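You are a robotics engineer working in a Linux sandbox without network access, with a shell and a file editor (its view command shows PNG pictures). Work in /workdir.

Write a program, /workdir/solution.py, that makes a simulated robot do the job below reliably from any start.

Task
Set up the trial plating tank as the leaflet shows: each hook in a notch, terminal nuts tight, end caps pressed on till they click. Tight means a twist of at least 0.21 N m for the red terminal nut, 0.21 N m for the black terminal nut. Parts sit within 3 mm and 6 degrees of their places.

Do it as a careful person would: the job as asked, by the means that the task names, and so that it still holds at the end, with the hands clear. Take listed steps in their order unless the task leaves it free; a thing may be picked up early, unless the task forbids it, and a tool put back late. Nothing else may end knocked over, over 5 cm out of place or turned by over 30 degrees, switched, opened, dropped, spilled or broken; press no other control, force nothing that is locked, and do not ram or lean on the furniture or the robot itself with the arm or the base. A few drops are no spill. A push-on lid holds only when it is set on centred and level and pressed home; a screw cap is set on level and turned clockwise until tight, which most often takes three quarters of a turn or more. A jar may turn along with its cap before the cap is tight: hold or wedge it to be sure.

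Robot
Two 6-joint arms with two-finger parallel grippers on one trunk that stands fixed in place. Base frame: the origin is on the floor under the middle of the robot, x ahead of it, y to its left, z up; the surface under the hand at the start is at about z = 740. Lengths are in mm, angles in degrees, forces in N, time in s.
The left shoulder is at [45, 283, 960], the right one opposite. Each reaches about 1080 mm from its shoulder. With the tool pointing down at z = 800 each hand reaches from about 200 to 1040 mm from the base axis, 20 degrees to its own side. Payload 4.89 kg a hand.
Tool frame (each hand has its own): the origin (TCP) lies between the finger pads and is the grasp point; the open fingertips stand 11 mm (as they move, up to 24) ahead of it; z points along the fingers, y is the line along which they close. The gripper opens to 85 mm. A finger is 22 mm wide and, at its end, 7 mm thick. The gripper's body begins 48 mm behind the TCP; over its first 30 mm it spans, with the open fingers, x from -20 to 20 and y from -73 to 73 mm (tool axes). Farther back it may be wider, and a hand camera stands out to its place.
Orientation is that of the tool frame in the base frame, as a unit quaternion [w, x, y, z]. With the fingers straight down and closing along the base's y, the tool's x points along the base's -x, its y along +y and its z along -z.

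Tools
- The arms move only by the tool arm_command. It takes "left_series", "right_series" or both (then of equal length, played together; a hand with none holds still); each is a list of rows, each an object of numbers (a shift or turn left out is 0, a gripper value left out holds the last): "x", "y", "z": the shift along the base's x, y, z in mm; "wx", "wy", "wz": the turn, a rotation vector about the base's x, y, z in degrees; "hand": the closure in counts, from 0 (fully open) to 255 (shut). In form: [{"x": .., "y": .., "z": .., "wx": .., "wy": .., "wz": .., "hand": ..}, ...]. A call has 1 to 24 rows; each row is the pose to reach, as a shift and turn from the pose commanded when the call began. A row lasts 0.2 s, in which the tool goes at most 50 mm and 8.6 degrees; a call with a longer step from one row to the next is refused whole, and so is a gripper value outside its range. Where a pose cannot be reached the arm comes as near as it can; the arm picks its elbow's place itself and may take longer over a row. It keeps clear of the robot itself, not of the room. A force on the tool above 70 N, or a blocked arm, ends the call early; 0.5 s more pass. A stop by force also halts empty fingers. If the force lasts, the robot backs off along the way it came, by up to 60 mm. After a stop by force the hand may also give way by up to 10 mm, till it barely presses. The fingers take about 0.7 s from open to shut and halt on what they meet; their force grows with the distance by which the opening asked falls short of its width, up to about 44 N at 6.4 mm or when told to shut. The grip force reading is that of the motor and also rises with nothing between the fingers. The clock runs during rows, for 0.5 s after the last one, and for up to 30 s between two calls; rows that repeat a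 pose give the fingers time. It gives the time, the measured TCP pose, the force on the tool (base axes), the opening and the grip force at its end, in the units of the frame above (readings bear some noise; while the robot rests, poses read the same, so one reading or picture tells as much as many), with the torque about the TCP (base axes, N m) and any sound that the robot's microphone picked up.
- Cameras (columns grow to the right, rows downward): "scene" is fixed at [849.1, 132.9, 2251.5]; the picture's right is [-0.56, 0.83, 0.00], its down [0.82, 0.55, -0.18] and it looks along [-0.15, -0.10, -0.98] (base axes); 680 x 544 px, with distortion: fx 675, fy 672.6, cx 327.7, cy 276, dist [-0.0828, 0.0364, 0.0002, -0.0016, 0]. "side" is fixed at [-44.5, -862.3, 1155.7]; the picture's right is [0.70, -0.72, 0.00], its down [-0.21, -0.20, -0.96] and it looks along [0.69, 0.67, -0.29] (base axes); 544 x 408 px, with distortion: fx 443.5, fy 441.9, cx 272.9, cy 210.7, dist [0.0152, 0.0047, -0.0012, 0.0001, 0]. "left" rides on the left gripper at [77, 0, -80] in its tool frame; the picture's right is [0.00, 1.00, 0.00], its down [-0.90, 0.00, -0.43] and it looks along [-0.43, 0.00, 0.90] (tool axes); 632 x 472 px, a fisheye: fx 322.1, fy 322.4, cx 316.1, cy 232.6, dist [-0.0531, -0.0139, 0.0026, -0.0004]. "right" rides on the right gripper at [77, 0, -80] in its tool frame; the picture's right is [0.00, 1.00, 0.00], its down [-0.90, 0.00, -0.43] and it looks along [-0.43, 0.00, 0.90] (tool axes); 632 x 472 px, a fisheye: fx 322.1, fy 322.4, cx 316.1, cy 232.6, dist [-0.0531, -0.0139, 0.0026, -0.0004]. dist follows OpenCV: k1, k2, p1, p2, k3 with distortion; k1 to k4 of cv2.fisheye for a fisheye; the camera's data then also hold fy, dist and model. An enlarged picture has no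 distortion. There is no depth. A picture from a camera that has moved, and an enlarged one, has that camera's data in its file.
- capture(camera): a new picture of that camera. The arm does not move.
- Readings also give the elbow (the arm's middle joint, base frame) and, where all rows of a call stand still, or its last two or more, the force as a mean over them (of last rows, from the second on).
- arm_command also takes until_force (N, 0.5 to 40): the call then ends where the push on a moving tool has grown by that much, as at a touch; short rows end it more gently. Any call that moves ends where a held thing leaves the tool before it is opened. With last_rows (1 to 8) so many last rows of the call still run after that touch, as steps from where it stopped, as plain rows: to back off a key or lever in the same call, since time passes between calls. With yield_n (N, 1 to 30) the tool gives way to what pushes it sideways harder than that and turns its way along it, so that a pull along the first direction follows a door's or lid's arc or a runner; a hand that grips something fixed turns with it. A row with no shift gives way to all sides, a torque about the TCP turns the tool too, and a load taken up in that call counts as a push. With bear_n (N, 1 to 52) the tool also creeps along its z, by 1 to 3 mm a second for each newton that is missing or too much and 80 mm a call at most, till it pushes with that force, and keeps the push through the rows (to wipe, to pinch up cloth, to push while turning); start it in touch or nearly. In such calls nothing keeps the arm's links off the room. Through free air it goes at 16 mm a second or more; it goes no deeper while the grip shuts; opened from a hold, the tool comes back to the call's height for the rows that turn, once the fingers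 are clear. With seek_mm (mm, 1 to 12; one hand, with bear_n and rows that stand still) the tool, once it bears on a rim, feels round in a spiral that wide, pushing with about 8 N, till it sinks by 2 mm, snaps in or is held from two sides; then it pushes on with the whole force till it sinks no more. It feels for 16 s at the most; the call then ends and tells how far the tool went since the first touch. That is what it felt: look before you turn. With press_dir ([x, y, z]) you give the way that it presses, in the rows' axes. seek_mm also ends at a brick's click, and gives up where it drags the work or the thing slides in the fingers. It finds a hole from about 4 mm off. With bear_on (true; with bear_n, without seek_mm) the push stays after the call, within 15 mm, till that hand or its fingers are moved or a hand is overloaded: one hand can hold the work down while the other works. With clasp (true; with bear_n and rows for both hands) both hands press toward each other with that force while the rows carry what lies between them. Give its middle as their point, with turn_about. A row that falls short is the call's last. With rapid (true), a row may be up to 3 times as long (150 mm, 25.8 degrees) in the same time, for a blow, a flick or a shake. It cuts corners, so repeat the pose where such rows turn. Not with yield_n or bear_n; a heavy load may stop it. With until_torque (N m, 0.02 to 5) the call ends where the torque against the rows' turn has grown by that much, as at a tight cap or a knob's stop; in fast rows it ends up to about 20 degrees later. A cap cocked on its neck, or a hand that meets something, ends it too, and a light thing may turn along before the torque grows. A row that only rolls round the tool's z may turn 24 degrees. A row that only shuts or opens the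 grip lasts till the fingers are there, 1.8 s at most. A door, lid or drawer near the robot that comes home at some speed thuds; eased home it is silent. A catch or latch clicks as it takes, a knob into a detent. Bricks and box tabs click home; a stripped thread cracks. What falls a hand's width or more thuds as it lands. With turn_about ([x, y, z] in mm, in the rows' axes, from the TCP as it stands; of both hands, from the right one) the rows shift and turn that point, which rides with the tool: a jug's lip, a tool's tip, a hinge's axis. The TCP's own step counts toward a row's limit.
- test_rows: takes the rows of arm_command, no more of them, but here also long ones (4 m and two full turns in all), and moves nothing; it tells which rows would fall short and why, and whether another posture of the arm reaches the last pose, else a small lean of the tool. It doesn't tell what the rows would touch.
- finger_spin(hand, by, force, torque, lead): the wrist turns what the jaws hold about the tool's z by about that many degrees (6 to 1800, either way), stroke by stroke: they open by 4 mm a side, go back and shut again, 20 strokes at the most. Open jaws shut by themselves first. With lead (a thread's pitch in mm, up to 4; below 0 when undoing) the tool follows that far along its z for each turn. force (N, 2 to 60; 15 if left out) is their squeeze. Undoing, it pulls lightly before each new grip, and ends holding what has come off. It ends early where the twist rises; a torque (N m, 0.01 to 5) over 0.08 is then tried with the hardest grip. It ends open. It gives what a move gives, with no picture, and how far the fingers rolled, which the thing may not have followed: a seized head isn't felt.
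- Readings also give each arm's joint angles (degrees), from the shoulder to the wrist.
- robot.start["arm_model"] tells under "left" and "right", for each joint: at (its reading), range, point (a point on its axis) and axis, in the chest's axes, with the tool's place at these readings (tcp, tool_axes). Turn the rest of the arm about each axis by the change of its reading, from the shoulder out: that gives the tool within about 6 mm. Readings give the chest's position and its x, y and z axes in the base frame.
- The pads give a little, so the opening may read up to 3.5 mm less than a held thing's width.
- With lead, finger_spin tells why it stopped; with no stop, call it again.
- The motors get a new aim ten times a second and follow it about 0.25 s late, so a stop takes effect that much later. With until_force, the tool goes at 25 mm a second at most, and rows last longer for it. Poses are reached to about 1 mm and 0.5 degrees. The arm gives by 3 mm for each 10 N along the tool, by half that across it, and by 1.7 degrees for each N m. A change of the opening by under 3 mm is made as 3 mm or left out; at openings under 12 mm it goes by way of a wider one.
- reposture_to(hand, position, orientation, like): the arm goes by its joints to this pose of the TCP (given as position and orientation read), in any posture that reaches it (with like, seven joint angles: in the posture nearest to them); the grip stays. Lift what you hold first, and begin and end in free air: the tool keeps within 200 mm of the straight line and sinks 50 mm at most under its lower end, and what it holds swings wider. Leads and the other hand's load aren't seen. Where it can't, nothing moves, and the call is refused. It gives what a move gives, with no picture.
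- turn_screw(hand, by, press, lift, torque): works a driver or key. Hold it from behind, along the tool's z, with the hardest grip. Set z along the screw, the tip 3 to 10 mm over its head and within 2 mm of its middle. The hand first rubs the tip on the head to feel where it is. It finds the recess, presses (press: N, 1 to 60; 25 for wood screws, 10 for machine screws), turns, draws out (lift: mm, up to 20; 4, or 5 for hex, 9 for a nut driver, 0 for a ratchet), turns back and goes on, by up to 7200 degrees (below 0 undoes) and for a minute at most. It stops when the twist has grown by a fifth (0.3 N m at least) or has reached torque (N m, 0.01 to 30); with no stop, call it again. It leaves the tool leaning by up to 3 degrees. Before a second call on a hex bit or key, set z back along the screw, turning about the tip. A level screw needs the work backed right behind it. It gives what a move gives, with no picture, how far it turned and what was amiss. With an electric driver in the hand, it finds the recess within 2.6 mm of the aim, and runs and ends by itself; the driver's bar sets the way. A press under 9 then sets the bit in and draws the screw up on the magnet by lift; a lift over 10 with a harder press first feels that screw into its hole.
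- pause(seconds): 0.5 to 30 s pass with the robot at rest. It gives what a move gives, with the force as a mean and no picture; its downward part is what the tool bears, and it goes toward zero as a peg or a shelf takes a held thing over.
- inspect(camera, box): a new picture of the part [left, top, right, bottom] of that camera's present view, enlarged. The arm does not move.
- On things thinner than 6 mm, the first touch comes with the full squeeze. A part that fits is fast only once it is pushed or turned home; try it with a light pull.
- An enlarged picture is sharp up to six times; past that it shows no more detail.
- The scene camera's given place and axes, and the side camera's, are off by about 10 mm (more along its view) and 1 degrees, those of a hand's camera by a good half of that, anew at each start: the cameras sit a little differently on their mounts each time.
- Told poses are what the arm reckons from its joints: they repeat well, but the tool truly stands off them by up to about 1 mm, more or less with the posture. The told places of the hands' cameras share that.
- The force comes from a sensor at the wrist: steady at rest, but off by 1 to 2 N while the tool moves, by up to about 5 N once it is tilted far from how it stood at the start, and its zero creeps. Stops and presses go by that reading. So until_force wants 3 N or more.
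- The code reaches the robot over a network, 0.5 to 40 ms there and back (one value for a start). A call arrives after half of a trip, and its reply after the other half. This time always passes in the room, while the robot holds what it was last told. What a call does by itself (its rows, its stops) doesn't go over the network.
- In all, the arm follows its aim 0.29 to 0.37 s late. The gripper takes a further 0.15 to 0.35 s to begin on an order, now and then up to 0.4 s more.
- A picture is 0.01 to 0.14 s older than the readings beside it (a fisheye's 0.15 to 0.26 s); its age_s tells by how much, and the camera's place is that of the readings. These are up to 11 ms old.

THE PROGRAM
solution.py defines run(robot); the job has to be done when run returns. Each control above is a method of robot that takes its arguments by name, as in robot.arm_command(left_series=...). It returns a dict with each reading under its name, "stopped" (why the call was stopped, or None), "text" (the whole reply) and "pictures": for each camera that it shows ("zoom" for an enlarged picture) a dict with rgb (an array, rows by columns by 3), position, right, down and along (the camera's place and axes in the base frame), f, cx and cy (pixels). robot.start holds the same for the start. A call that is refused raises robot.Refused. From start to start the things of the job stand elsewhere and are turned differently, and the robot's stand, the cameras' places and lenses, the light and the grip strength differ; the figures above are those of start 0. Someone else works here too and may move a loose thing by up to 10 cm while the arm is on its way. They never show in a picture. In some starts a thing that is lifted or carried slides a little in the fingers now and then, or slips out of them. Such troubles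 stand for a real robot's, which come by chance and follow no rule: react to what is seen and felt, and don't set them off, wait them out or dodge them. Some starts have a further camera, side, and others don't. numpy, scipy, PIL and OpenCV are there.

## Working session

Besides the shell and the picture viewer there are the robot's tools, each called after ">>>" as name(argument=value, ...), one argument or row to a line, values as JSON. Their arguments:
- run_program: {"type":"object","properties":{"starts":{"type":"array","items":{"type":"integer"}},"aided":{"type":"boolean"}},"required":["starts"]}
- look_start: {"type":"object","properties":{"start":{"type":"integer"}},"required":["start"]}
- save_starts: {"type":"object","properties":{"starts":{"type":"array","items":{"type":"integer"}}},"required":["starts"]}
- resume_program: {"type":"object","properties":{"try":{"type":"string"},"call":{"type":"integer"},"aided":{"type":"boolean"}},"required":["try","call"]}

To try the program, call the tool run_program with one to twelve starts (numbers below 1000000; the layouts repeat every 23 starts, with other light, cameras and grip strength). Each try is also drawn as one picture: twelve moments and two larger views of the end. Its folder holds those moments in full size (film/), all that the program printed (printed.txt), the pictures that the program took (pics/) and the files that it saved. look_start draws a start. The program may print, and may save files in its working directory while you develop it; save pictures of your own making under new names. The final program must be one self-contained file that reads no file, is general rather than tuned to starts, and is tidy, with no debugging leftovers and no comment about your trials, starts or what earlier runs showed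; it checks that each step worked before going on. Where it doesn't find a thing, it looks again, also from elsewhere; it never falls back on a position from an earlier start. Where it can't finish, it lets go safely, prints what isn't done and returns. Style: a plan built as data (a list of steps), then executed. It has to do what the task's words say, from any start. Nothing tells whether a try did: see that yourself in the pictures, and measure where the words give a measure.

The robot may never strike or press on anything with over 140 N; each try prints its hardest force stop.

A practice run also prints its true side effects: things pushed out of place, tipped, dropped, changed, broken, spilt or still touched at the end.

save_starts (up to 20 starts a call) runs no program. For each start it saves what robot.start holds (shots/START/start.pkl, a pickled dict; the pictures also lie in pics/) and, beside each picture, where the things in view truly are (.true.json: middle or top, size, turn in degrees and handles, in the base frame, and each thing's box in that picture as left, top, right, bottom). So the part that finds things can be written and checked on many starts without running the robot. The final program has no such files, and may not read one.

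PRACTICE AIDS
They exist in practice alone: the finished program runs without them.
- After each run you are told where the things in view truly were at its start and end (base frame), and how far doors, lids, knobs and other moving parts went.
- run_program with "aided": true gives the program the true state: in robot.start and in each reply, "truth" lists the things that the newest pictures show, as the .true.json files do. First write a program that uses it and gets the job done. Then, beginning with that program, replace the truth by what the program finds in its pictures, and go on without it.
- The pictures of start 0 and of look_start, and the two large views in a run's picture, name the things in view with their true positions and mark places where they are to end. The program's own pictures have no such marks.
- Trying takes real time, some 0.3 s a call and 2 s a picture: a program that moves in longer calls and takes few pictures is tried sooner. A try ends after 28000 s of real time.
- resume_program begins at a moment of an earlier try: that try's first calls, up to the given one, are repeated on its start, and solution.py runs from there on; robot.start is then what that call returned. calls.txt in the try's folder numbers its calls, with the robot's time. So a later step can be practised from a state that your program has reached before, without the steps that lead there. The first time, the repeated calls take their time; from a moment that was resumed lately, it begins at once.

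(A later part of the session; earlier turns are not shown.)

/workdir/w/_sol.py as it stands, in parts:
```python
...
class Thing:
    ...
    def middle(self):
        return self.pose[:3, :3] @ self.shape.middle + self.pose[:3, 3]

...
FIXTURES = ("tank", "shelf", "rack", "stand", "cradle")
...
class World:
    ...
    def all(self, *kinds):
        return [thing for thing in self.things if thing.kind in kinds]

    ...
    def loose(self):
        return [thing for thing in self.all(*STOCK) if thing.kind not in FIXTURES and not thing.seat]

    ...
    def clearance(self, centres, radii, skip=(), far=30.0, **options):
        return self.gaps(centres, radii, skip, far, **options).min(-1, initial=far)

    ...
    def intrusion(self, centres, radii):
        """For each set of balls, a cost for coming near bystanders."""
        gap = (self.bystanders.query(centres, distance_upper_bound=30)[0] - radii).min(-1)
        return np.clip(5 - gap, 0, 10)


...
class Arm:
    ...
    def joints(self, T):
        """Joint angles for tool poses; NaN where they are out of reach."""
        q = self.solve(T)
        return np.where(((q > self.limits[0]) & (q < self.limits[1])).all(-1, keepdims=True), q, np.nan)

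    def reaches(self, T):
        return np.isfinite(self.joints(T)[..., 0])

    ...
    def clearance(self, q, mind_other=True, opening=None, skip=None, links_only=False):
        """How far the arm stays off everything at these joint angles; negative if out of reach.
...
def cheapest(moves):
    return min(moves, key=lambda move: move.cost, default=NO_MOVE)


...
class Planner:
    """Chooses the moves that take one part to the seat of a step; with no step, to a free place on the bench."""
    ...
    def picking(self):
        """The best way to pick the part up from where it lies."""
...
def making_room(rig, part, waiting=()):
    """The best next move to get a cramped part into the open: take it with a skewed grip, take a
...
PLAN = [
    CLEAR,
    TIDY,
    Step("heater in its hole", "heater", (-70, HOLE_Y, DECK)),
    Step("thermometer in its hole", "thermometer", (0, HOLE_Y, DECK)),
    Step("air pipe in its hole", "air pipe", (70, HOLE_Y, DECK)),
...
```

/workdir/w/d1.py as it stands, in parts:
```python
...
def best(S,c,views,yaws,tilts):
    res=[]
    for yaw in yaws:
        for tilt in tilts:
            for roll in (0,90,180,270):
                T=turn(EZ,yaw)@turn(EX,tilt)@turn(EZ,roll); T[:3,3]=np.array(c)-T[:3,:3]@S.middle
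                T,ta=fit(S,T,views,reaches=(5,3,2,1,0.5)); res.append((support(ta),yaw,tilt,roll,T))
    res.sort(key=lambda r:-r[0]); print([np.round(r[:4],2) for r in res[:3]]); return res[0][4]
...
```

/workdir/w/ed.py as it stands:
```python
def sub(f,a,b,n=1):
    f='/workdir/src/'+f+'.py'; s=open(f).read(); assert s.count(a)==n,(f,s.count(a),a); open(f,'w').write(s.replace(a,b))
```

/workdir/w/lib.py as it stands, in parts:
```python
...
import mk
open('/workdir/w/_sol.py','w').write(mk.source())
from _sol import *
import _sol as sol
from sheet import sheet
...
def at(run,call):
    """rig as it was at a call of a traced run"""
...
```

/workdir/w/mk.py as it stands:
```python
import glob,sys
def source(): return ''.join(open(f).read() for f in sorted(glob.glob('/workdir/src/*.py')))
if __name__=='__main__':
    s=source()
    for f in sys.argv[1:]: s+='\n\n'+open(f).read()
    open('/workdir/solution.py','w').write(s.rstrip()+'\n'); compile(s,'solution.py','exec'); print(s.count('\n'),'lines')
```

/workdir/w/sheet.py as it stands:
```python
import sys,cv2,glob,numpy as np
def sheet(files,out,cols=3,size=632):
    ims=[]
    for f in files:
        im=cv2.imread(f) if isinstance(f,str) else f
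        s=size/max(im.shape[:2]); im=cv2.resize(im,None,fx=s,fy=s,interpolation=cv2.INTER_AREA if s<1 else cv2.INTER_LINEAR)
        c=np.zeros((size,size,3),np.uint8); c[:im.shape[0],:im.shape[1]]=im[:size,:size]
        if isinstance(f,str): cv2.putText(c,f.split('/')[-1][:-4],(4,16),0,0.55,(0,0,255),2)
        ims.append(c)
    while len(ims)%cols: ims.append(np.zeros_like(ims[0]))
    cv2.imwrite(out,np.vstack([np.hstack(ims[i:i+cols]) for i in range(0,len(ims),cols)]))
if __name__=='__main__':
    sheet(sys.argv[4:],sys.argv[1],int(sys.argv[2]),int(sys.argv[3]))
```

```bash
cd /workdir; cat src/75_room.py; cat src/90_job.py; python3 w/tr.py '032_start121' 18 18 -v | cut -c1-240 | head -30
```

```text
# ---------------------------------------------------------------------------------------------
# Making room for a part that lies too cramped for a plain grip
# ---------------------------------------------------------------------------------------------

HANDLES = {  # where the fingertips go to pinch a fixture from above, the line of closing, the width
    "rack": [*(((x, y, 103), EY, 14) for x in (0, -45, 45) for y in (-33, 33)),
             *(((x, 0, 100), EX, 10) for x in (-113, 113))],
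    "tank": [((0, -101.4, 106), EY, 5.8), ((0, 81.1, 113), EY, 47.1), *(((x, 0.7, 113), EX, 38) for x in (-126, 126))],
}
FAIR, COSTLY, SLIDE_COST = 10.0, 16.0, 3.0


def sliding(rig, fixture, goal):
    """The best way to slide a fixture to a pose. It had better not sweep anything along."""
    world, way, best = rig.world, goal[:3, 3] - fixture.pose[:3, 3], NO_MOVE
    riders, poses = world.riders(fixture), between(fixture.pose, goal, 10)
    skin, skip = apply(poses, fixture.shape.surface(4)), [fixture, *riders]
    if world.distance(skin, [*skip, *world.loose], 5).min() < 2:
        return NO_MOVE
    swept = sum(fixture.shape.distance(apply(inverse(poses), part.skin)).min()
                < min(fixture.distance(part.skin).min(), 1) - 1.5 for part in world.loose if part not in riders)
    risk = (world.snags(skin, 3) + world.intrusion(skin, 3)).max()
    cost = SLIDE_COST + norm(way) / 100 + 3 * swept + 2 * risk + (fixture.kind == "tank")
    for (tip, axis, width), flip, arm in itertools.product(HANDLES[fixture.kind], SIDES, rig.arms):
        hold = pose(frame(-EZ, cross(flip * axis, -EZ)), tip + EZ * finger_reach(width))
        effort = (strain(arm, fixture.pose[None] @ hold, width + 10, None, [fixture])[0]
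                  + strain(arm, poses @ hold, width + 10, None, [*skip, *world.loose]).max()
                  + 5 * (1 - abs(unit(way) @ fixture.pose[:3, :3] @ axis)) + norm(cross(hold[:3, 3], axis)[2:]) / 100)
        best = cheapest([best, Move(cost + effort, "slide", fixture, arm, goal, hold, width, 10)])
    return best


def returning(rig, fixture):
    """The best way to slide a fixture back to its place, or as near to it as can be."""
    moves = (sliding(rig, fixture, goal) for goal in (fixture.home, *moved(fixture.home, 20 * compass(45))))
    return next((move for move in moves if move.action), NO_MOVE)


def taking_out(rig, part):
    """The best way to pick a part up just to put it down in the open."""
    move = Planner(rig, part).picking()
    return move if move.cost < FAIR else cheapest([move, Planner(rig, part, skewed=True).picking()])


def hemmed_in(rig, part):
    """Is a part so near the tank that it cannot be got at, whatever else is taken away?"""
    with rig.world.supposing([other for other in rig.world.loose if other is not part]):
        return rig.world.tank.distance(part.skin).min() < 70 and taking_out(rig, part).cost >= FAIR


def sliding_clear(rig, part, neighbours):
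    """The best way to slide the rack or the tank so that a part can be got at, its neighbours aside."""
    world, best = rig.world, NO_MOVE
    goals = [(fixture, fixture.pose @ shift(*distance * way)) for fixture in world.all(*HANDLES)
             if fixture.distance(part.middle)[0] < 300 for way in compass(90) for distance in (60, 110, 160)]
    edge = max(300, world.front + 20)
    slides = [sliding(rig, fixture, goal) for fixture, goal in goals
              if apply(goal, fixture.shape.skin)[:, 0].min() > min(edge, fixture.skin[:, 0].min() - 1)]
    for skewed in (False, True):
        for slide in sorted(slides, key=lambda move: move.cost):
            if slide.cost + REST_COST + 2 * skewed < best.cost:
                with world.supposing(neighbours):
                    world.carry(slide.part, slide.pose)
                    after = Planner(rig, part, skewed=skewed).picking().cost
                best = cheapest([best, replace(slide, cost=slide.cost + after)])
    return best


def making_room(rig, part, waiting=()):
    """The best next move to get a cramped part into the open: take it with a skewed grip, take a
    neighbour away, or slide a fixture. The waiting parts are those that this one is in the way of."""
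    world, best = rig.world, taking_out(rig, part)
    if best.cost < FAIR:
        return best
    gaps = {other: other.distance(part.skin).min() for other in world.loose if other not in (part, *waiting)}
    neighbours = sorted((other for other in gaps if gaps[other] < 90), key=gaps.get)
    if neighbours:
        with world.supposing(neighbours):
            alone = taking_out(rig, part).cost
        if alone < best.cost - 1:
            for other in neighbours:
                move = making_room(rig, other, (*waiting, part))
                if move.action:
                    return move
    slide = sliding_clear(rig, part, neighbours)
    return slide if slide.cost < best.cost + 1 else best


def uncovering(rig, move, waiting=()):
    """The move, unless its part has another lying on it: then the one that takes that away."""
    for other in rig.world.burdens(move.part) if move.action == "pick" else ():
        first = NO_MOVE if other in waiting else taking_out(rig, other)
        if first.cost < COSTLY:
            return uncovering(rig, first, (*waiting, move.part))
    return move


def swings(move):
    """Does the move lift a bar so far from its middle, for its bite, that it would swing in the fingers?"""
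    if move.action != "pick" or move.part.kind not in BARS:
        return False
    along, _, height = apply(move.hold, EZ * finger_reach(move.width))
    return abs(along) + 2 * max(height, 0) > 33


def centring(rig, move):
    """The move, unless its bar would swing: then one that just draws the bar to where its middle can be got at."""
    world, bar, draws = rig.world, move.part, []
    if not swings(move) or bar.pose[2, 2] < 0.9 or bar.middle[2] > world.top + 30 or len(bar.failed) > 2:
        return move
    tool, allowed = bar.pose @ move.hold, world.distance(bar.skin, [bar], 2).min(initial=0) - 1
    for aside, way in itertools.product((45, 25, 11), compass(90, heading(bar.pose))):
        legs = [2 * EZ, aside * way, -2 * EZ]
        shifts = along_legs(legs)
        if (np.isfinite(strain(move.arm, moved(tool, shifts), move.width + move.gape, None, [bar])).all()
                and world.distance(bar.skin + shifts[:, None], [bar], 2).min() > allowed):
            with world.supposing():
                bar.pose = moved(bar.pose, aside * way)
                after = Planner(rig, bar).picking()
            if not swings(after):
                draws.append(replace(move, cost=after.cost, action="draw", way_out=np.cumsum(legs, 0)))
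    return cheapest(draws) if cheapest(draws).cost < COSTLY else move


def fishing(rig, part, step):
    """The best next move to get a part out of the tank or off it. What bars the way is taken off, the last first."""
    move = Planner(rig, part, step if part.kind == step.kind else None).picking()
    move = move if move.action else taking_out(rig, part)
    covers = [thing for one in PLAN[::-1] for thing in rig.world.all(*BARS, *SMALL, *HANGERS) if thing.seat is one]
    if move.action or not covers:
        return move
    with rig.world.supposing(covers):
        worthwhile = taking_out(rig, part).action
    return Planner(rig, covers[0]).picking() if worthwhile else NO_MOVE


# ---------------------------------------------------------------------------------------------
# The job, in the leaflet's order
# ---------------------------------------------------------------------------------------------

ON_BAR, IN_NOTCH = DECK + BAR_END, DECK + 10.7
CLEAR = Step("parts that lie too near the tank moved into the open while it is empty")
TIDY = Step("whatever was slid aside back in its place")
PLAN = [
    CLEAR,
    TIDY,
    Step("heater in its hole", "heater", (-70, HOLE_Y, DECK)),
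    Step("thermometer in its hole", "thermometer", (0, HOLE_Y, DECK)),
    Step("air pipe in its hole", "air pipe", (70, HOLE_Y, DECK)),
    Step("front anode bar", "anode bar", (0, FRONT_Y, DECK)),
    Step("cathode bar", "cathode bar", (0, MIDDLE_Y, DECK)),
    Step("back anode bar", "anode bar", (0, BACK_Y, DECK)),
    Step("front red nut", "red nut", (POST_X, FRONT_Y, ON_BAR)),
    Step("black nut", "black nut", (-POST_X, MIDDLE_Y, ON_BAR)),
    Step("back red nut", "red nut", (POST_X, BACK_Y, ON_BAR)),
    Step("front end cap", "cap", (-POST_X, FRONT_Y, ON_BAR)),
    Step("middle end cap", "cap", (POST_X, MIDDLE_Y, ON_BAR)),
    Step("back end cap", "cap", (-POST_X, BACK_Y, ON_BAR)),
    *(Step(f"panel at {x} mm", "panel", (x, MIDDLE_Y, IN_NOTCH)) for x in (-60, 0, 60)),
    *(Step(f"{name} anode at {x} mm", "anode", (x, y, IN_NOTCH))
      for name, y in (("front", FRONT_Y), ("back", BACK_Y)) for x in (-40, 40)),
    TIDY,
]


def run(robot):
    rig = Rig(robot)
    scout = Scout(rig)
    worker = Worker(rig, scout)
    try:
        scout.survey()
        for _ in range(3):
            for step in PLAN:
                worker.do(step)
            worker.inspector.review()
            scout.mind_rack()
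            if all(map(worker.done, PLAN)):
                break
    except (Setback, Impasse) as trouble:
        print(f"Stopped early: {trouble}.")
    worker.wind_up()
    left = [step.label for step in PLAN[2:] if not worker.done(step)]
    print(f"Not done: {', '.join(left)}." if left else "The tank is set up.")
032_start121 
#18@2918
 c1258 > slide slide rack r c16.9 w10 tip[-113,0,100] rel0 tilt0 at[896,-431,740] narrow
 c1271 > relocate <rack [895,-431,798] z[0.0,-0.0,1.0] s0.64>
 c1286 > confirm <anode [936,-457,797] z[-0.01,0.01,1.0] s0.64>
 c1302 > comb [936.14,-456.56,754.15] 110 None n5 | = find [<anode [1005,-520,752] z[0.79,0.61,0.0] s0.55>] | = confirm False
 c1322 > pick pick anode r c7.7 w21 tip[0,8,-1] rel112 tilt23 at[1041,-492,752] | sight True 0.71 [0.0,0.3,0.0] n101 | gauge 2 0.54 0.56 [-0.5,-0.5,-0.1,0.3,-0.4,1.5] n102
 c1337 > put_down rest anode r c6.0 w20 tip[1,7,-1] rel112 tilt22 at[589,167,753] | touch 4 5.10
 c1345 > confirm <anode [571,125,752] z[0.39,0.92,0.0] s0.55> | = confirm True
 c1354 > pick pick anode l c4.4 w20 tip[0,1,4] rel30 tilt60 at[589,168,752] | sight True 0.70 [-0.1,0.4,0.4] n103 | unshifted True 0.69 20.00 n104
 c1368 > seat seat anode l c1.8 w20 tip[0,1,5] rel30 tilt30 at[850,-10,874] drop6 | align 0.57 [-1.5,0.4] [[-0.5,-0.2]] | gauge 2 0.57 0.58 [0.2,-0.8,0.3,0.0,-0.4,0.3] n105 | align 0.65 [-1.1,-0.2] [[-0.3,0.4]] | gauge 2 0.49 0.49 [-0.1,0.8
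```

```bash
cd /workdir/w; export OMP_NUM_THREADS=1 OPENBLAS_NUM_THREADS=1; cat ../src/70_grips.py
```

```text
# ---------------------------------------------------------------------------------------------
# Grips. A hold is the tool's pose in the frame of the part that it holds.
# ---------------------------------------------------------------------------------------------

ALL_ROUND = bearing(np.arange(0, 180, 15))
GAPE, NARROW_GAPE = 14.0, 7.0


def grip_sites(kind):
    """Where a part may be pinched: a point between the pads, the axes along which they may close, the width."""
    if kind in HANGERS:
        thickness = np.ptp(SHAPES[kind].boxes[-1, :, 1])
        return ([((0, y, z), [EX], 20) for y, z in ((0, 6), (2, -4), (9.7, -14), (9.7, -24))]
                + [((0, 9.8, z), [EX], 38) for z in (-47, -65, -88)]
                + [((0, 0, 0), [EY], 23.4)] + [((0, 9.8, z), [EY], thickness) for z in (-55, -85)])
    if kind in BARS:
        ridges = SHAPES[kind].boxes[3:, :, 0].mean(1)
        return ([((x, 0, 7), [EY], 13.2) for x in (0, -12, 12, -24, 24, -38, 38, -65, 65)]
                + [((x, 0, 7.5), [EZ], 15) for x in ridges])
    if kind in SMALL:
        height, width = SHAPES[kind].bounds[1, 2], 2 * SHAPES[kind].bounds[1, 0]
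        return [((0, 0, 0.62 * height), ALL_ROUND, width), ((0, 0, height / 2), [EZ], height)]
    head, rod = {"heater": (26, 13.6), "thermometer": (32, 5.9), "air pipe": (24, 7.8)}[kind]
    return ([((0, 0, 18 if kind == "heater" else 9), ALL_ROUND, head)]
            + [((0, 0, z), ALL_ROUND[::2], rod) for z in (-30, -55, -80)])


def opens_round(shape, holds, opening, margin):
    """At which holds the open fingers get round a shape with that much to spare."""
    balls, free = gripper_balls(opening, True), np.ones(len(holds), bool)
    for back in (0, 10, 22, 45):
        free[free] = (shape.distance(apply(holds[free] @ shift(z=-back), balls[:, :3])) - balls[:, 3]).min(1) >= margin
    return free


def looseness(kind, holds, width):
    """A cost for each hold, from how little of the pads touches the part; infinite if it cannot be had."""
    shape, tip = SHAPES[kind], finger_reach(width)
    pad = np.array([(x, 0, tip - z) for x in range(-10, 11, 2) for z in np.r_[0.5:8, 9:36:2]])
    touch = np.all([shape.distance(apply(holds, pad + EY * side * (width / 2 - 0.5))) < 0 for side in SIDES], 0)
    weight = touch / np.maximum(touch.sum(1, keepdims=True), 1)
    centre = weight @ pad
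    grasp = np.sqrt((weight * norm(pad - centre[:, None]) ** 2).sum(1)) + 0.1
    bite = (touch * (tip - pad[:, 2])).max(1) + 0.1
    lever = norm(apply(inverse(holds), shape.middle[None])[:, 0] - centre)
    cost = 7 / bite + (0.12 if kind in BARS else 0.025) * lever / grasp + 0.08 * np.abs(centre[:, 0])
    cost += 1.5 * (width < 3) + (kind in BARS) * np.minimum((lever / 28) ** 2, 1.5)
    usable = bite > (3 if kind == "cap" else 2)  # a cap's shoulder would wedge the fingertips up
    usable[usable] = opens_round(shape, holds[usable], width + NARROW_GAPE, 2.5)
    return np.where(usable, cost, np.inf)


@cache
def grips(kind):
    """Holds, their widths and their costs."""
    found = []
    for anchor, axes, width in grip_sites(kind):
        ways = np.array([(apply(turn(axis, np.arange(0, 360, 15)), [EX if axis[2] else EZ])[:, 0], [axis] * 24)
                         for axis in axes])
        z, y = ways.transpose(1, 0, 2, 3).reshape(2, -1, 3)
        depths = (-2, 1.5, 4, 7) if kind in SMALL + INSTRUMENTS else (0, 2, 3.5, 6, 10)
        holds = np.vstack([pose(frame(z, cross(y, z)), anchor + z * (depth - finger_reach(width))) for depth in depths])
        cost = looseness(kind, holds, width)
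        holds, cost = holds[np.isfinite(cost)], cost[np.isfinite(cost)]
        found += [(holds @ turn(EZ, flip), np.full(len(cost), float(width)), cost) for flip in (0, 180)]
    return tuple(np.concatenate(column) for column in zip(*found))


@cache
def attitudes():
    """Rotations of a tool that points anywhere from straight down to nearly level."""
    ways = np.array([bearing(a) * np.sin(t) - EZ * np.cos(t) for t in np.radians(np.arange(0.1, 76, 7.5))
                     for a in spread(0, 360, min(360, 9 / np.sin(t)))])
    R = (pose(frame(ways, (0.6, 0.1, 0.8)))[:, None] @ turn(EZ, np.arange(0, 360, 10)))[..., :3, :3].reshape(-1, 3, 3)
    return R[np.abs(R[:, 2, 1]) < 0.6]


def skewed_grips(part, admits):
    """Holds, widths and costs as from grips, but with the pads askew to the faces that they pinch.
    The part gives way or jams as they shut, so that these serve only to get it out into the open."""
    shape, found = part.shape, [(np.zeros((0, 4, 4)), [], [])]
    skin, R = shape.surface(0.6), part.pose[:3, :3].T @ attitudes()
    hook_ends = [((x, 0, 6), [EZ], 12) for x in (-10, 10) if part.kind in HANGERS]
    for anchor, axes, width in grip_sites(part.kind) + hook_ends:
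        axes = np.vstack([axes, np.negative(axes)])
        axes = axes[(R[:, :, 1] @ axes.T).argmax(1)]
        skew = angle_between(axes, R[:, :, 1])
        k = np.nonzero(skew < 47)[0]
        k = k[admits(part.pose @ pose(R[k], anchor) @ shift(z=-16), width)]
        near = np.float32(skin - anchor)[norm(skin - anchor) < 40]
        x, y, z = np.float32(R[k]).transpose(2, 0, 1) @ near.T
        faces = [np.abs(axes[k] @ near.T - side * width / 2) < 0.8 for side in SIDES]
        lever = norm(shape.middle - anchor)
        for aside, depth in itertools.product((-6, 0, 6), (1, 4, 7, 11)):
            inside, well_inside = (np.abs(x - aside) < 11) & (z < depth), np.abs(x - aside) < 9
            ends = [np.where(inside, side * y, -99).max(1) for side in SIDES]
            bite = np.min([np.where(face & well_inside, depth - z, 0).max(1)
                           * (np.where(face & inside, side * y, -99).max(1) > end - 0.5)
                           for side, face, end in zip(SIDES, faces, ends)], 0)
            good = (bite > 3) & (sum(ends) < 70)
            spans = np.ceil(sum(ends)[good] / 3) * 3
            offsets = np.c_[np.full(len(spans), aside), (ends[1] - ends[0])[good] / 2, depth - finger_reach(spans)]
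            cost = skew[k[good]] / 15 + 8 / bite[good] + lever / 100
            found.append((pose(R[k[good]], anchor) @ pose(None, offsets), spans, cost))
    return tuple(np.concatenate(column) for column in zip(*found))


def squared(hold, width):
    """The turn, in a part's frame, that sets it square to the pads of a skewed hold."""
    closing, pivot = hold[:3, 1], apply(hold, EZ * (finger_reach(width) - 4))
    axis = np.eye(3)[np.abs(closing).argmax()]
    R = Rotation.align_vectors([closing], [axis * np.sign(axis @ closing)])[0].as_matrix()
    return pose(R, pivot - R @ pivot)


def rests(kind):
    """The ways in which a part lies stable on the bench (which way is down in its frame), and how
    many further moves each of them calls for."""
    if kind in HANGERS:
        return [((0, -89, -20.5), 0), (EY, 0.3), ((47.5, 0, 9), 0.3), ((-47.5, 0, 9), 0.3)]
    if kind in BARS:
        return [(-EZ, 0), (EZ, 1)]
    around = compass(15)
    if kind in SMALL:
        return [(-EZ, 0), (EZ, 2)] + [(way, 1) for way in around]
    slope = {"heater": 0.068, "thermometer": 0.138, "air pipe": 0.047}[kind]
    return [(way - slope * EZ, 0) for way in around]


@dataclass(eq=False)
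class Step:
    """Seat a part of a kind at a place in the tank's frame; steps with no kind clear and tidy the bench."""
    label: str
    kind: str = None
    place: tuple = None

    @property
    def turns(self):
        """How the part may be turned about the vertical."""
        return (0,) if self.kind in HANGERS else (0, 180) if self.kind in BARS + ("heater",) else range(0, 360, 15)

    @property
    def entry(self):
        """How far over its seat the part is quite free."""
        return 125 if self.kind in HANGERS else 100 if self.kind in INSTRUMENTS else POST_TOP - self.place[2]

    @property
    def drops(self):
        """How far over its seat it may be let go."""
        return (0, 3, 6) if self.kind in HANGERS + INSTRUMENTS else (3.5,) if self.kind == "cap" else (0,)


@dataclass
class Move:
    """What to do next with a part: pick, seat, pass, rest, draw or slide it. The part is to be at the pose,
    and the arm's tool at the hold, its fingers open by gape more than the width."""
    cost: float
    action: str = None
    part: Thing = None
    arm: Arm = None
    pose: np.ndarray = None
    hold: np.ndarray = None
    width: float = 0.0
    gape: float = GAPE
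    drop: float = 0.0
    way_out: np.ndarray = None
    skewed: bool = False


NO_MOVE = Move(np.inf)
PASS_COST, REST_COST, HOVER = 2.0, 4.5, 25.0


def tilt_of(tools):
    return angle_between(tools[..., :3, 2], -EZ)


def strain(arm, tools, opening, stand_off, skip):
    """A cost for the tool at each pose, from its tilt and from how near it comes to things and
    to the joints' limits; infinite where it cannot be. A shift by stand_off must be free too, or
    else the way back along the tool."""
    stand_off = -STAND_OFF * tools[:, :3, 2] if stand_off is None else stand_off
    world, q, cost = arm.rig.world, arm.joints(tools), (tilt_of(tools) / 55) ** 2
    cost += arm.tension(q, 15)
    cost[~np.isfinite(cost)] = np.inf
    balls, worst, snags = gripper_balls(opening, True), np.full(len(tools), 9.0), np.zeros(len(tools))
    for share in (0, 1, 0.15, 0.4, 0.7):
        k = np.nonzero(np.isfinite(cost))[0]
        there = moved(tools[k], share * np.broadcast_to(stand_off, (len(tools), 3))[k])
        centres = apply(there, balls[:, :3])
        gap = np.where((centres[..., 2] - balls[:, 3]).min(1) < world.top + 0.2, -1.0, 9.0)
        gap[gap > 0] = world.clearance(centres[gap > 0], balls[:, 3], skip, 5, bench=False, clutter=False)
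        if share in (0, 1):
            links = arm.clearance(arm.joints(there[gap > 1]), False, opening, skip, links_only=not share)
            gap[gap > 1] = np.where(links > 6, gap[gap > 1], -1)
            np.maximum.at(snags, k[gap > 1], world.snags(centres[gap > 1, ::3], balls[::3, 3]))
        worst[k] = np.minimum(worst[k], gap)
        cost[worst < 1] = np.inf
    return cost + 0.3 * np.maximum(4.5 - worst, 0) + snags


def share_well(hold, width, theirs, their_width, margin):
    """Can a gripper come, shut and open at their hold while another has this hold on the same part?"""
    own, fingers, to_own = gripper_balls(width, True), finger_shape(width), inverse(hold) @ theirs
    for gape, back in ((GAPE, 0), (0, 0), (GAPE, 25)):
        balls = gripper_balls(their_width + gape, True)
        centres = apply(to_own @ shift(z=-back), balls[:, :3])
        if ((fingers.distance(centres) - balls[:, 3]).min() < margin
                or (cdist(centres, own[:, :3]) - balls[:, 3:] - own[:, 3]).min() < margin):
            return False
    return True


def cheapest(moves):
    return min(moves, key=lambda move: move.cost, default=NO_MOVE)


def along_legs(legs):
    """Shifts, about 5 mm apart, along a way."""
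    ends = np.cumsum(legs, 0)
    return np.vstack([np.linspace(a, b, int(norm(b - a) / 5) + 2)[1:] for a, b in zip([0 * EZ, *ends], ends)])


class Planner:
    """Chooses the moves that take one part to the seat of a step; with no step, to a free place on the bench."""

    def __init__(self, rig, part, step=None, skewed=False):
        self.rig, self.world, self.part, self.step, self.skewed = rig, rig.world, part, step, skewed
        self.skip, self._takers, self._part_costs = (part,), {}, {}
        self.holds, self.widths, self.costs = skewed_grips(part, self.admits) if skewed else grips(part.kind)
        if part.seat and part.kind in SMALL:
            self.costs = np.where(self.suits(self.holds, self.widths), self.costs, np.inf)

    def admits(self, tools, opening):
        """A rough test: which tool poses are within reach and not deep in anything."""
        balls, free = gripper_balls(opening), np.any([arm.reaches(tools) for arm in self.rig.arms], 0)
        centres = apply(tools[free], balls[:, :3])
        free[free] = self.world.clearance(centres, balls[:, 3], self.skip, 3, clutter=False) > -12
        return free

    # --- what to do with the part in hand

    def seating(self, arm, hold, width):
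        """The best way to seat the part with this hold."""
        step = self.step
        if step is None or not self.suits(hold[None], width)[0]:
            return NO_MOVE
        seats = self.world.tank.pose @ shift(*step.place) @ turn(EZ, np.array(step.turns))
        for drop in step.drops:
            tools = moved(seats, drop * EZ) @ hold
            cost = strain(arm, tools, width + 10, (step.entry + HOVER) * EZ, self.skip) + 0.15 * drop
            usable = np.isfinite(cost)
            cost[usable] = np.maximum(cost[usable], strain(arm, tools[usable], width + 10, None, self.skip))
            if np.isfinite(cost).any():
                effort = np.nan_to_num(np.abs(arm.joints(tools)[:, 5])) / 400
                return Move(cost.min(), "seat", self.part, arm, seats[(cost + effort).argmin()], hold, width, drop=drop)
        return NO_MOVE

    def suits(self, holds, widths):
        """Which holds can seat this kind of part at all."""
        kind, tilt = self.part.kind, tilt_of(holds)
        tips = holds[:, :3, 3] + holds[:, :3, 2] * np.reshape(finger_reach(widths), (-1, 1))
        if kind in SMALL:
            return (tilt < 4) & (tips[:, 2] > 6) & (norm(tips[:, :2]) < (1.8 if kind in NUTS else 6))
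        if kind in BARS:
            return (tilt < 50) & (np.abs(holds[:, 1, 1]) > 0.9) & (np.abs(tips[:, 0]) < 30)
        return (tilt < 50) & (tips[:, 2] > (-15 if kind in HANGERS else -4))

    def takers(self, arm):
        """The best ways for an arm to seat the part if it may take it as it likes."""
        if arm not in self._takers:
            options = np.nonzero(self.suits(self.holds, self.widths))[0] if self.step else np.zeros(0, int)
            if len(self.step.turns if self.step else ()) > 2:
                options = options[np.abs(self.holds[options, 1, 1]) > 0.999]
            merit = self.costs[options] + (tilt_of(self.holds[options]) / 55) ** 2
            moves = ((k, self.seating(arm, self.holds[k], self.widths[k])) for k in options[np.argsort(merit)][:240])
            found = ((move.cost + self.costs[k] + self.mistrust(move.hold), move) for k, move in moves if move.action)
            enough = itertools.islice(found, 120 if self.part.kind in BARS else 14)
            self._takers[arm] = sorted(enough, key=lambda pair: pair[0])
        return self._takers[arm]

    def passing(self, arm, hold, width, limit):
        """The best way to hand the part to the other arm for seating."""
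        rolls = turn(EZ, np.arange(0, 360, 45) if self.step and len(self.step.turns) > 2 else np.zeros(1))
        tries, margin = 0, 1.2 if arm.held else 2.8
        for cost, taker in self.takers(arm.other):
            if cost + PASS_COST >= limit or tries > 5:
                break
            for theirs in rolls @ taker.hold:
                if (share_well(hold, width, theirs, taker.width, margin)
                        and share_well(theirs, taker.width, hold, width, margin)):
                    tries += 1
                    effort, where = self.meeting(arm, hold, width, theirs, taker.width)
                    if np.isfinite(effort):
                        return Move(cost + PASS_COST + effort, "pass", self.part, arm.other, where, theirs, taker.width)
        return NO_MOVE

    def meeting(self, arm, hold, width, theirs, their_width):
        """Cost and pose of the part at which both arms can have their holds on it."""
        level = frame(-(hold[:3, 2] + theirs[:3, 2]) + 1e-3, hold[:3, 2] - theirs[:3, 2] + 1e-3 * EX).T
        turns = np.array([turn(EZ, np.arange(0, 360, 20)) @ turn(EX, a) @ turn(EY, b) @ pose(level)
                          for a in (0, -35, 35, -70, 70) for b in (0, -25, 25)]).reshape(-1, 4, 4)
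        places = np.array([(max(400, self.world.front + 120) + x, y, self.world.top + z)
                           for x in (0, 100) for y in (0, -150, 150) for z in (170, 280)])
        poses = moved(turns @ shift(*-self.part.shape.middle), places[:, None]).reshape(-1, 4, 4)
        over_tank = (np.abs(apply(inverse(self.world.tank.pose), places)[:, :2]) < (190, 150)).all(1)
        cost = np.repeat((places[:, 2] - self.world.top) / 500 + over_tank, len(turns))
        sides = ((arm, hold, width), (arm.other, theirs, their_width))
        for one, its, _ in sides:
            for tools in (poses @ its, poses @ its @ shift(z=-STAND_OFF)):
                cost += 0.1 * (tilt_of(tools) / 55) ** 2 + one.tension(one.joints(tools), 20)
        wrists = [(poses @ its @ shift(z=-TOOL_LENGTH))[:, 1, 3] * one.side for one, its, _ in sides]
        cost += np.maximum(0, sum(wrists) + 100) / 60 + self.whim(len(cost))
        best = np.argsort(cost)[:min(60, np.isfinite(cost).sum())]
        for k in np.array_split(best, 4):
            if not len(k):
                break
            joints = [one.joints(poses[k] @ its) for one, its, _ in sides]
            (a, a_sizes), (b, b_sizes) = (one.balls(q, size + GAPE, False) for (one, _, size), q in zip(sides, joints))
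            apart = norm(a[:, :, None] - b[:, None]) - a_sizes[:, None] - b_sizes
            gap = np.minimum(apart[:, :LINKS].min((1, 2)), apart[:, :, :LINKS].min((1, 2)))
            for one, its, size in sides:
                for back in (0, STAND_OFF):
                    q = one.joints(poses[k] @ its @ shift(z=-back))
                    gap = np.minimum(gap, one.clearance(q, False, size + GAPE, self.skip))
            gap = np.minimum(gap, self.world.clearance(apply(poses[k], self.part.shape.sparse_skin), 0, self.skip))
            if gap.max() > 25:
                return cost[k[(gap > 25).argmax()]], poses[k[(gap > 25).argmax()]]
        return np.inf, None

    @cached_property
    def free_places(self):
        """The two roomiest places near the front of the bench."""
        world, nearest = self.world, max(350, self.world.front + 100)
        cells = np.array([(nearest + x, y, world.top + 8) for x in range(0, 170, 25) for y in range(-500, 500, 25)])
        room = [replace(thing, pose=thing.home).distance(cells) for thing in world.things if thing.home is not None]
        room = np.min([*room, world.gaps(cells, 0, self.skip, 150, bench=False)], 0)
        merit = room - np.abs(cells[:, :2] - (nearest + 70, 0)) @ (0.1, 0.08)
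        first = cells[merit.argmax()]
        return first, cells[(merit - 1e3 * (norm(cells - first) < 180)).argmax()]

    def resting(self, arm, hold, width):
        """The best way to put the part down where it is easy to take up again; at worst just as it hangs."""
        shape, balls, poses, cost = self.part.shape, gripper_balls(width + GAPE, True), [], []
        for down, further in rests(self.part.kind) + [(hold[:3, 2], 3)]:
            lying = pose(frame(-unit(down), (0.6, 0.1, 0.8)).T) @ shift(*-shape.middle)
            lying = moved(lying, EZ * (1 - apply(lying, shape.skin)[:, 2].min()))
            tool = lying @ hold
            rise, slope = max(0, 0.5 + (balls[:, 3] - apply(tool, balls[:, :3])[:, 2]).max()), abs(tool[2, 1])
            if tilt_of(tool) < 78 and slope < 0.7 and rise < 15:
                poses += [moved(turn(EZ, np.arange(0, 360, 30)) @ lying, (*place[:2], self.world.top + rise))
                          for place in self.free_places]
                futile = self.part.rests * bool(self.step) * (3 if abs(lying[2, 2] - self.part.pose[2, 2]) < 0.3 else 1)
                cost += [REST_COST * (1 + further) + futile + slope + rise / (1 if self.part.kind in SMALL else 8)] * 24
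        if not poses:
            return NO_MOVE
        poses, cost = np.vstack(poses), np.array(cost)
        room = self.world.clearance(apply(poses, shape.sparse_skin), 0, self.skip, bench=False)
        cost += 0.15 * np.maximum(0, 30 - room)
        cost += strain(arm, poses @ hold, width + GAPE, None, self.skip) + self.whim(len(cost))
        best = Move(cost.min(), "rest", self.part, arm, poses[cost.argmin()], hold, width)
        return best if np.isfinite(best.cost) else NO_MOVE

    def onward(self, arm, hold, width, limit=np.inf):
        """The best next move for an arm that has this hold on the part."""
        best = self.seating(arm, hold, width)
        best = replace(best, cost=best.cost + self.mistrust(hold))
        if min(best.cost, limit) > PASS_COST + 0.5:
            best = cheapest([best, self.passing(arm, hold, width, min(best.cost, limit))])
        if min(best.cost, limit) > REST_COST:
            best = cheapest([best, self.resting(arm, hold, width)])
        return best

    def mistrust(self, holds):
        """A cost for holds like those that have failed."""
        return sum(1.5 * np.exp(-norm(holds[..., :3, 3] - failed[:3, 3]) / 12) for failed in self.part.failed)

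    def whim(self, count):
        """Random costs, so that a move that has not helped is not planned just the same again."""
        return self.rig.random.random(count) * min(len(self.part.failed) + self.part.rests, 4) / 2

    # --- getting the part out

    @cached_property
    def holders(self):
        """The stand or the tank, if the part is an instrument that sticks in one of their holes."""
        rod = apply(self.part.pose, np.linspace(0, self.part.shape.bounds[0, 2], 30)[:, None] * EZ)
        return [thing for thing in self.world.all("stand", "tank")
                if self.part.kind in INSTRUMENTS and thing.distance(rod).min() < -1.5]

    @cached_property
    def ways(self):
        """Ways out to try, as tuples of legs, the plainest first."""
        lengthwise = self.part.pose[:3, 2] * np.sign(self.part.pose[2, 2])
        if self.holders:
            return [(tuple(lengthwise * 125),)]
        nearest = min(self.world.all(*FIXTURES), key=lambda fixture: fixture.distance(self.part.middle)[0])
        ways = [[lift * EZ] for lift in (70, 140)] + [[3 * EZ, aside * lengthwise, 70 * EZ] for aside in (50, 130)]
        ways += [[rise * EZ, aside * way, lift * EZ] for aside in (12, 40, 90, 160) for rise in (4, 22, 50)
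                 for lift in (70, 140) for way in compass(30, heading(nearest.pose))]
        return [tuple(map(tuple, legs)) for legs in ways]

    def part_cost(self, legs):
        """What it costs to move the part alone along the legs: it may brush loose parts, and nothing else."""
        if legs not in self._part_costs:
            world, skin, loose = self.world, self.part.skin, self.world.loose
            swept, skip, cost = skin + along_legs(legs)[:, None], [self.part, *loose, *self.holders], np.inf
            if (world.clearance(swept[-1], 0, self.skip, 12) > 10
                    and world.distance(swept, skip, 2).min() > world.distance(skin, skip, 2).min() - 1):
                brushed = world.distance(swept, [self.part, *world.without(*loose)], 2).min() < -1
                cost = norm(np.array(legs)).sum() / 400 + 0.15 * len(legs) + 2 * brushed
            self._part_costs[legs] = cost
        return self._part_costs[legs]

    def way_out(self, arm, hold, width):
        """Cost and corners (as shifts) of the best way to take the part out into free air."""
        world, tool, balls, best = self.world, self.part.pose @ hold, gripper_balls(width, True), (np.inf, None)
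        skip, outline = [self.part, *world.loose], np.vstack([self.part.skin, apply(tool, balls[:, :3])])
        turned_skin = apply(self.part.pose @ squared(hold, width), self.part.shape.skin) if self.skewed else None
        backward = [] if self.holders else [((0, 0, 5), tuple(-130 * tool[:3, 2]))]
        for number, legs in enumerate(self.ways[:2] + backward + self.ways[2:]):
            if best[0] < 1 + number / 40:
                break
            cost = self.part_cost(legs)
            if cost >= best[0]:
                continue
            shifts = along_legs(legs)
            tools, aloft = moved(tool, shifts[::-2]), shifts[shifts[:, 2] > 55, None]
            cost += max(0, world.intrusion(outline + shifts[:, None], 0).max() - world.intrusion(outline, 0))
            if (cost < best[0] and arm.reaches(tools).all()
                    and arm.clearance(arm.joints(tools[:1]), False, width, self.skip)[0] > 4
                    and world.clearance(apply(tools, balls[:, :3]), balls[:, 3], skip, 3, clutter=False).min() > 0.2
                    and not (self.skewed and world.distance(turned_skin + aloft, skip, 3).min(initial=3) < 1)):
                best = cost, np.cumsum(legs, 0)
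        return best

    def approaches(self, numbers):
        """Those of the numbered holds at which the open fingers can get: cost, arm, number and gape."""
        options, tools, lying = [], self.part.pose @ self.holds[numbers], abs(self.part.pose[2, 2]) < 0.3
        for arm, width in itertools.product(self.rig.arms, np.unique(self.widths[numbers])):
            k = np.nonzero(self.widths[numbers] == width)[0]
            for gape, extra in ((GAPE, 0), (NARROW_GAPE, 1)):
                cost = strain(arm, tools[k], width + gape, None, self.skip) + self.costs[numbers[k]] + extra
                cost += 3 * np.abs(tools[k, 2, 1]) * lying + self.mistrust(self.holds[numbers[k]])
                balls = np.vstack([gripper_balls(width + more, True)[::3] for more in (0, gape)])
                usable, intrusion = np.isfinite(cost), np.full(len(k), np.inf)
                intrusion[usable] = self.world.intrusion(apply(tools[k[usable]], balls[:, :3]), balls[:, 3])
                options += [(c, arm, j, gape) for c, j in zip((cost + intrusion)[usable], numbers[k[usable]])]
                k = k[intrusion > 1]
        return options

    def picking(self):
        """The best way to pick the part up from where it lies."""
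        tools, best, tried, onwards = self.part.pose @ self.holds, NO_MOVE, [], {}
        numbers = np.nonzero((tilt_of(tools) < 80) & (np.abs(tools[:, 2, 1]) < 0.6))[0]
        numbers = numbers[np.argsort(self.costs[numbers] + self.mistrust(self.holds[numbers]))]
        least_onward = (np.where(self.suits(self.holds, self.widths), 0, PASS_COST) if self.step
                        else np.full(len(tools), REST_COST))
        for batch in np.array_split(numbers, len(numbers) // 3000 + 1):
            options = [] if best.action else self.approaches(batch)
            for cost, arm, k, gape in sorted(options, key=lambda option: option[0] + least_onward[option[2]]):
                hold, width = self.holds[k], self.widths[k]
                if cost + least_onward[k] >= best.cost or len(tried) > 100:
                    break
                if not opens_round(self.part.shape, hold[None], width + gape, 1)[0] or any(
                        dot(hold[:3, :3], other[:3, :3]).min() > 0.99 and norm(hold[:3, 3] - other[:3, 3]) < 9
                        for one, other in tried if one is arm):
                    continue
                likeness = arm, *inverse(hold)[:3, 2 * (self.part.kind in SMALL):].round(1).flat
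                if likeness not in onwards:
                    onwards[likeness] = self.onward(arm, hold, width, best.cost - cost).cost
                    tried += [(arm, hold)] * bool(np.isfinite(onwards[likeness]))
                if cost + onwards[likeness] < best.cost:
                    extra, way_out = self.way_out(arm, hold, width)
                    move = Move(cost + onwards[likeness] + extra, "pick", self.part, arm, self.part.pose, hold, width,
                                gape, way_out=way_out, skewed=self.skewed)
                    best = cheapest([best, move])
        return best
```

```bash
cd /workdir/w; export OMP_NUM_THREADS=1 OPENBLAS_NUM_THREADS=1
cat > q36.py <<'E'
from lib import *
rig=at('032_start121',1257); w=rig.world
print([(t.kind,t.middle.round().tolist(),len(t.failed)) for t in w.loose])
orig=Planner.picking
def timed(self):
    t=time.time(); m=orig(self); print('  picking',self.part.kind,self.part.middle.round(),getattr(self,'skewed',None),m.action,round(m.cost,1),round(time.time()-t,1),flush=True); return m
Planner.picking=timed
step=PLAN[20]; print(step.label)
parts=[p for p in w.loose if p.kind=='anode']
t=time.time(); best=cheapest(Planner(rig,p,step).picking() for p in parts); print(best.cost,time.time()-t)
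for p in parts:
    m=making_room(rig,p); print(m.action,m.cost,time.time()-t)
    if m.action: break
E
timeout 560 python3 q36.py
```

```text
[('anode', [941.0, -296.0, 798.0], 0)]
back anode at 40 mm
  picking anode [ 941. -296.  798.] False None inf 0.1
inf 0.1980447769165039
  picking anode [ 941. -296.  798.] False None inf 0.1
  picking anode [ 941. -296.  798.] True None inf 152.5
  picking anode [ 881. -295.  798.] False None inf 0.1
  picking anode [ 940. -356.  798.] False None inf 0.1
  picking anode [ 831. -293.  798.] False None inf 0.1
  picking anode [ 938. -406.  798.] False None inf 0.1
  picking anode [ 781. -292.  798.] False None inf 0.2
  picking anode [ 937. -456.  798.] False None inf 0.1
  picking anode [ 941. -296.  798.] False None inf 0.1
  picking anode [ 941. -296.  798.] False None inf 0.1
  picking anode [ 941. -296.  798.] False None inf 0.1
  picking anode [ 941. -296.  798.] False None inf 0.1
  picking anode [ 881. -295.  798.] True None inf 173.8
  picking anode [ 940. -356.  798.] True None inf 149.7
```

```bash
cd /workdir/w; export OMP_NUM_THREADS=1 OPENBLAS_NUM_THREADS=1
cat > q36.py <<'E'
from lib import *
import cProfile,pstats
rig=at('032_start121',1257); w=rig.world
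p=w.loose[0]
print(p.pose, [(t.kind,t.middle) for t in w.all(*FIXTURES)])
pr=cProfile.Profile(); pr.enable(); m=Planner(rig,p,skewed=True).picking(); pr.disable()
pstats.Stats(pr).sort_stats('cumtime').print_stats(14)
E
timeout 560 python3 q36.py | cut -c1-150
```

```text
[[  -0.75    0.66   -0.01  940.72]
 [  -0.66   -0.75    0.01 -295.64]
 [   0.      0.02    1.    843.46]
 [   0.      0.      0.      1.  ]] [('tank', array([824.97,  30.29, 811.15])), ('shelf', array([1211.48,   29.69, 1489.06])), ('rack', array([ 900.32
         18026854 function calls (18026846 primitive calls) in 158.410 seconds

   Ordered by: cumulative time
   List reduced from 233 to 14 due to restriction <14>

   ncalls  tottime  percall  cumtime  percall filename:lineno(function)
        1    0.010    0.010  157.640  157.640 /workdir/w/_sol.py:2348(picking)
      101    6.293    0.062  143.788    1.424 /workdir/w/_sol.py:2311(way_out)
    41260   97.373    0.002   99.635    0.002 /workdir/w/_sol.py:656(intrusion)
    33135   13.956    0.000   33.115    0.001 /workdir/w/_sol.py:623(gaps)
    32460    0.120    0.000   32.567    0.001 /workdir/w/_sol.py:645(clearance)
      821    0.276    0.000   13.011    0.016 /workdir/w/_sol.py:2074(strain)
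       13    0.080    0.006   12.248    0.942 /workdir/w/_sol.py:2333(approaches)
    14573    0.266    0.000   11.710    0.001 /workdir/w/_sol.py:816(clearance)
  1561336   11.500    0.000   11.500    0.000 {method 'reduce' of 'numpy.ufunc' objects}
    35688    0.530    0.000    7.952    0.000 /workdir/w/_sol.py:771(joints)
    35688    2.646    0.000    7.304    0.000 /workdir/w/_sol.py:756(solve)
    27743    0.152    0.000    5.690    0.000 /workdir/w/_sol.py:282(distance)
    20294    0.070    0.000    5.646    0.000 /workdir/w/_sol.py:776(reaches)
    28971    2.750    0.000    4.656    0.000 /workdir/w/_sol.py:211(distance)
```

```bash
cd /workdir/w; export OMP_NUM_THREADS=1 OPENBLAS_NUM_THREADS=1
cat > e1.py <<'E'
from ed import sub
sub('70_grips','''            cost += max(0, world.intrusion(outline + shifts[:, None], 0).max() - world.intrusion(outline, 0))
            if (cost < best[0] and arm.reaches(tools).all()
                    and arm.clearance(arm.joints(tools[:1]), False, width, self.skip)[0] > 4
''','''            if (arm.reaches(tools).all() and arm.clearance(arm.joints(tools[:1]), False, width, self.skip)[0] > 4
''')
sub('70_grips','''                best = cost, np.cumsum(legs, 0)
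        return best
''','''                cost += max(0, world.intrusion(outline + shifts[:, None], 0).max() - world.intrusion(outline, 0))
                best = (cost, np.cumsum(legs, 0)) if cost < best[0] else best
        return best
''')
E
cat q33.py | head -30; python3 q33.py > /tmp/before.txt 2>&1; python3 e1.py; python3 lib.py; python3 q33.py > /tmp/after.txt 2>&1; diff /tmp/before.txt /tmp/after.txt && echo same; tail -3 /tmp/after.txt | cut -c1-200; timeout 200 python3 q36.py | grep seconds
```

```text
import sys
exec('from %s import *'%sys.argv[1])
def D(m): return 'none' if not m.action else (m.action,m.part.kind,m.arm.name,round(float(m.cost),4),m.hold.round(2).sum(),m.pose.round(2).sum(),None if m.way_out is None else m.way_out.round(2).sum())
d=glob.glob('/workdir/runs/031_start122')[0]
rig,V=loadrun(d); views=V['over'][:42]; calibrate(rig.arms,views); print(rig.arms[0].mount.round(4).sum())
sc=Scout(rig); f=Finder(rig.world,views)
for kind in FIXTURES[:-1]: f.find(kind,1,LIKELY)
sc.harvest(f,LIKELY); f.find('cradle',1,0.39); sc.note_clutter(f)
print([(t.kind,t.middle.round(2).tolist(),round(t.score,3)) for t in rig.world.things], rig.world.clutter.n, rig.world.bystanders.n)
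for run in ('031_start122','031_start115','031_start105'):
    rig=at(run,170); rig.world.things=[t for t in world_run(run).world.things]
    for a in rig.arms: place_arm(a,a.home,85); a.held=None
    sc=Scout(rig)
    for part in rig.world.loose:
        step=next(s for s in PLAN if s.kind==part.kind)
        m=Planner(rig,part,step).picking(); print(run,D(m),D(centring(rig,uncovering(rig,m))))
        if m.cost>FAIR: print('  room',D(making_room(rig,part)))
        if m.action:
            try: print('  ',m.arm.route(part.pose@m.hold@shift(z=-70)).round(2).sum(), m.arm.crowds(part.pose@m.hold))
            except Setback as e: print(e)
    p=rig.world.loose[3]; print(np.sum(sc.viewpoints(rig.arms[0],disc(p.middle,40),disc(p.middle,40),4,[])[0]).round(3))
    r=rig.world.all('rack')[0]; print(D(sliding(rig,r,r.pose@shift(-60))),D(sliding(rig,rig.world.tank,rig.world.tank.pose@shift(y=-60))))
    print([hemmed_in(rig,p) for p in rig.world.loose], rig.world.perilous(np.random.default_rng(1).random((200,3))*(900,600,400)+(200,-300,740)).sum())
print(probes('cap',5).round(3).sum(0),probes('cap',5)[[2,7]])
same
    exec('from %s import *'%sys.argv[1])
                            ~~~~~~~~^^^
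IndexError: list index out of range
         16364714 function calls (16364706 primitive calls) in 51.769 seconds
```

```bash
cd /workdir/w; export OMP_NUM_THREADS=1 OPENBLAS_NUM_THREADS=1; cat mk.py; ls *lib*; 
sed -e "s#^open('/workdir/w/_sol.py','w').write(mk.source())#open('/workdir/w/_old.py','w').write('\\\\n'.join(open(f).read() for f in sorted(glob.glob('/workdir/src_ctx14/*.py'))))#" -e 's/from _sol import/from _old import/; s/import _sol as sol/import _old as sol/' lib.py > libold.py; head -7 libold.py
(timeout 550 python3 q33.py libold > /tmp/before.txt 2>&1 &) ; timeout 550 python3 q33.py lib > /tmp/after.txt 2>&1; sleep 20; wc -l /tmp/before.txt /tmp/after.txt; diff /tmp/before.txt /tmp/after.txt && echo same
```

```text
import glob,sys
def source(): return ''.join(open(f).read() for f in sorted(glob.glob('/workdir/src/*.py')))
if __name__=='__main__':
    s=source()
    for f in sys.argv[1:]: s+='\n\n'+open(f).read()
    open('/workdir/solution.py','w').write(s.rstrip()+'\n'); compile(s,'solution.py','exec'); print(s.count('\n'),'lines')
lib.py
lib_old.py
import glob,json,pickle,sys,time,os,types
sys.path.insert(0,'/workdir/w')
import mk
open('/workdir/w/_old.py','w').write('\n'.join(open(f).read() for f in sorted(glob.glob('/workdir/src_ctx14/*.py'))))
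from _old import *
import _old as sol
from sheet import sheet
  127 /tmp/before.txt
  127 /tmp/after.txt
  254 total
same
```

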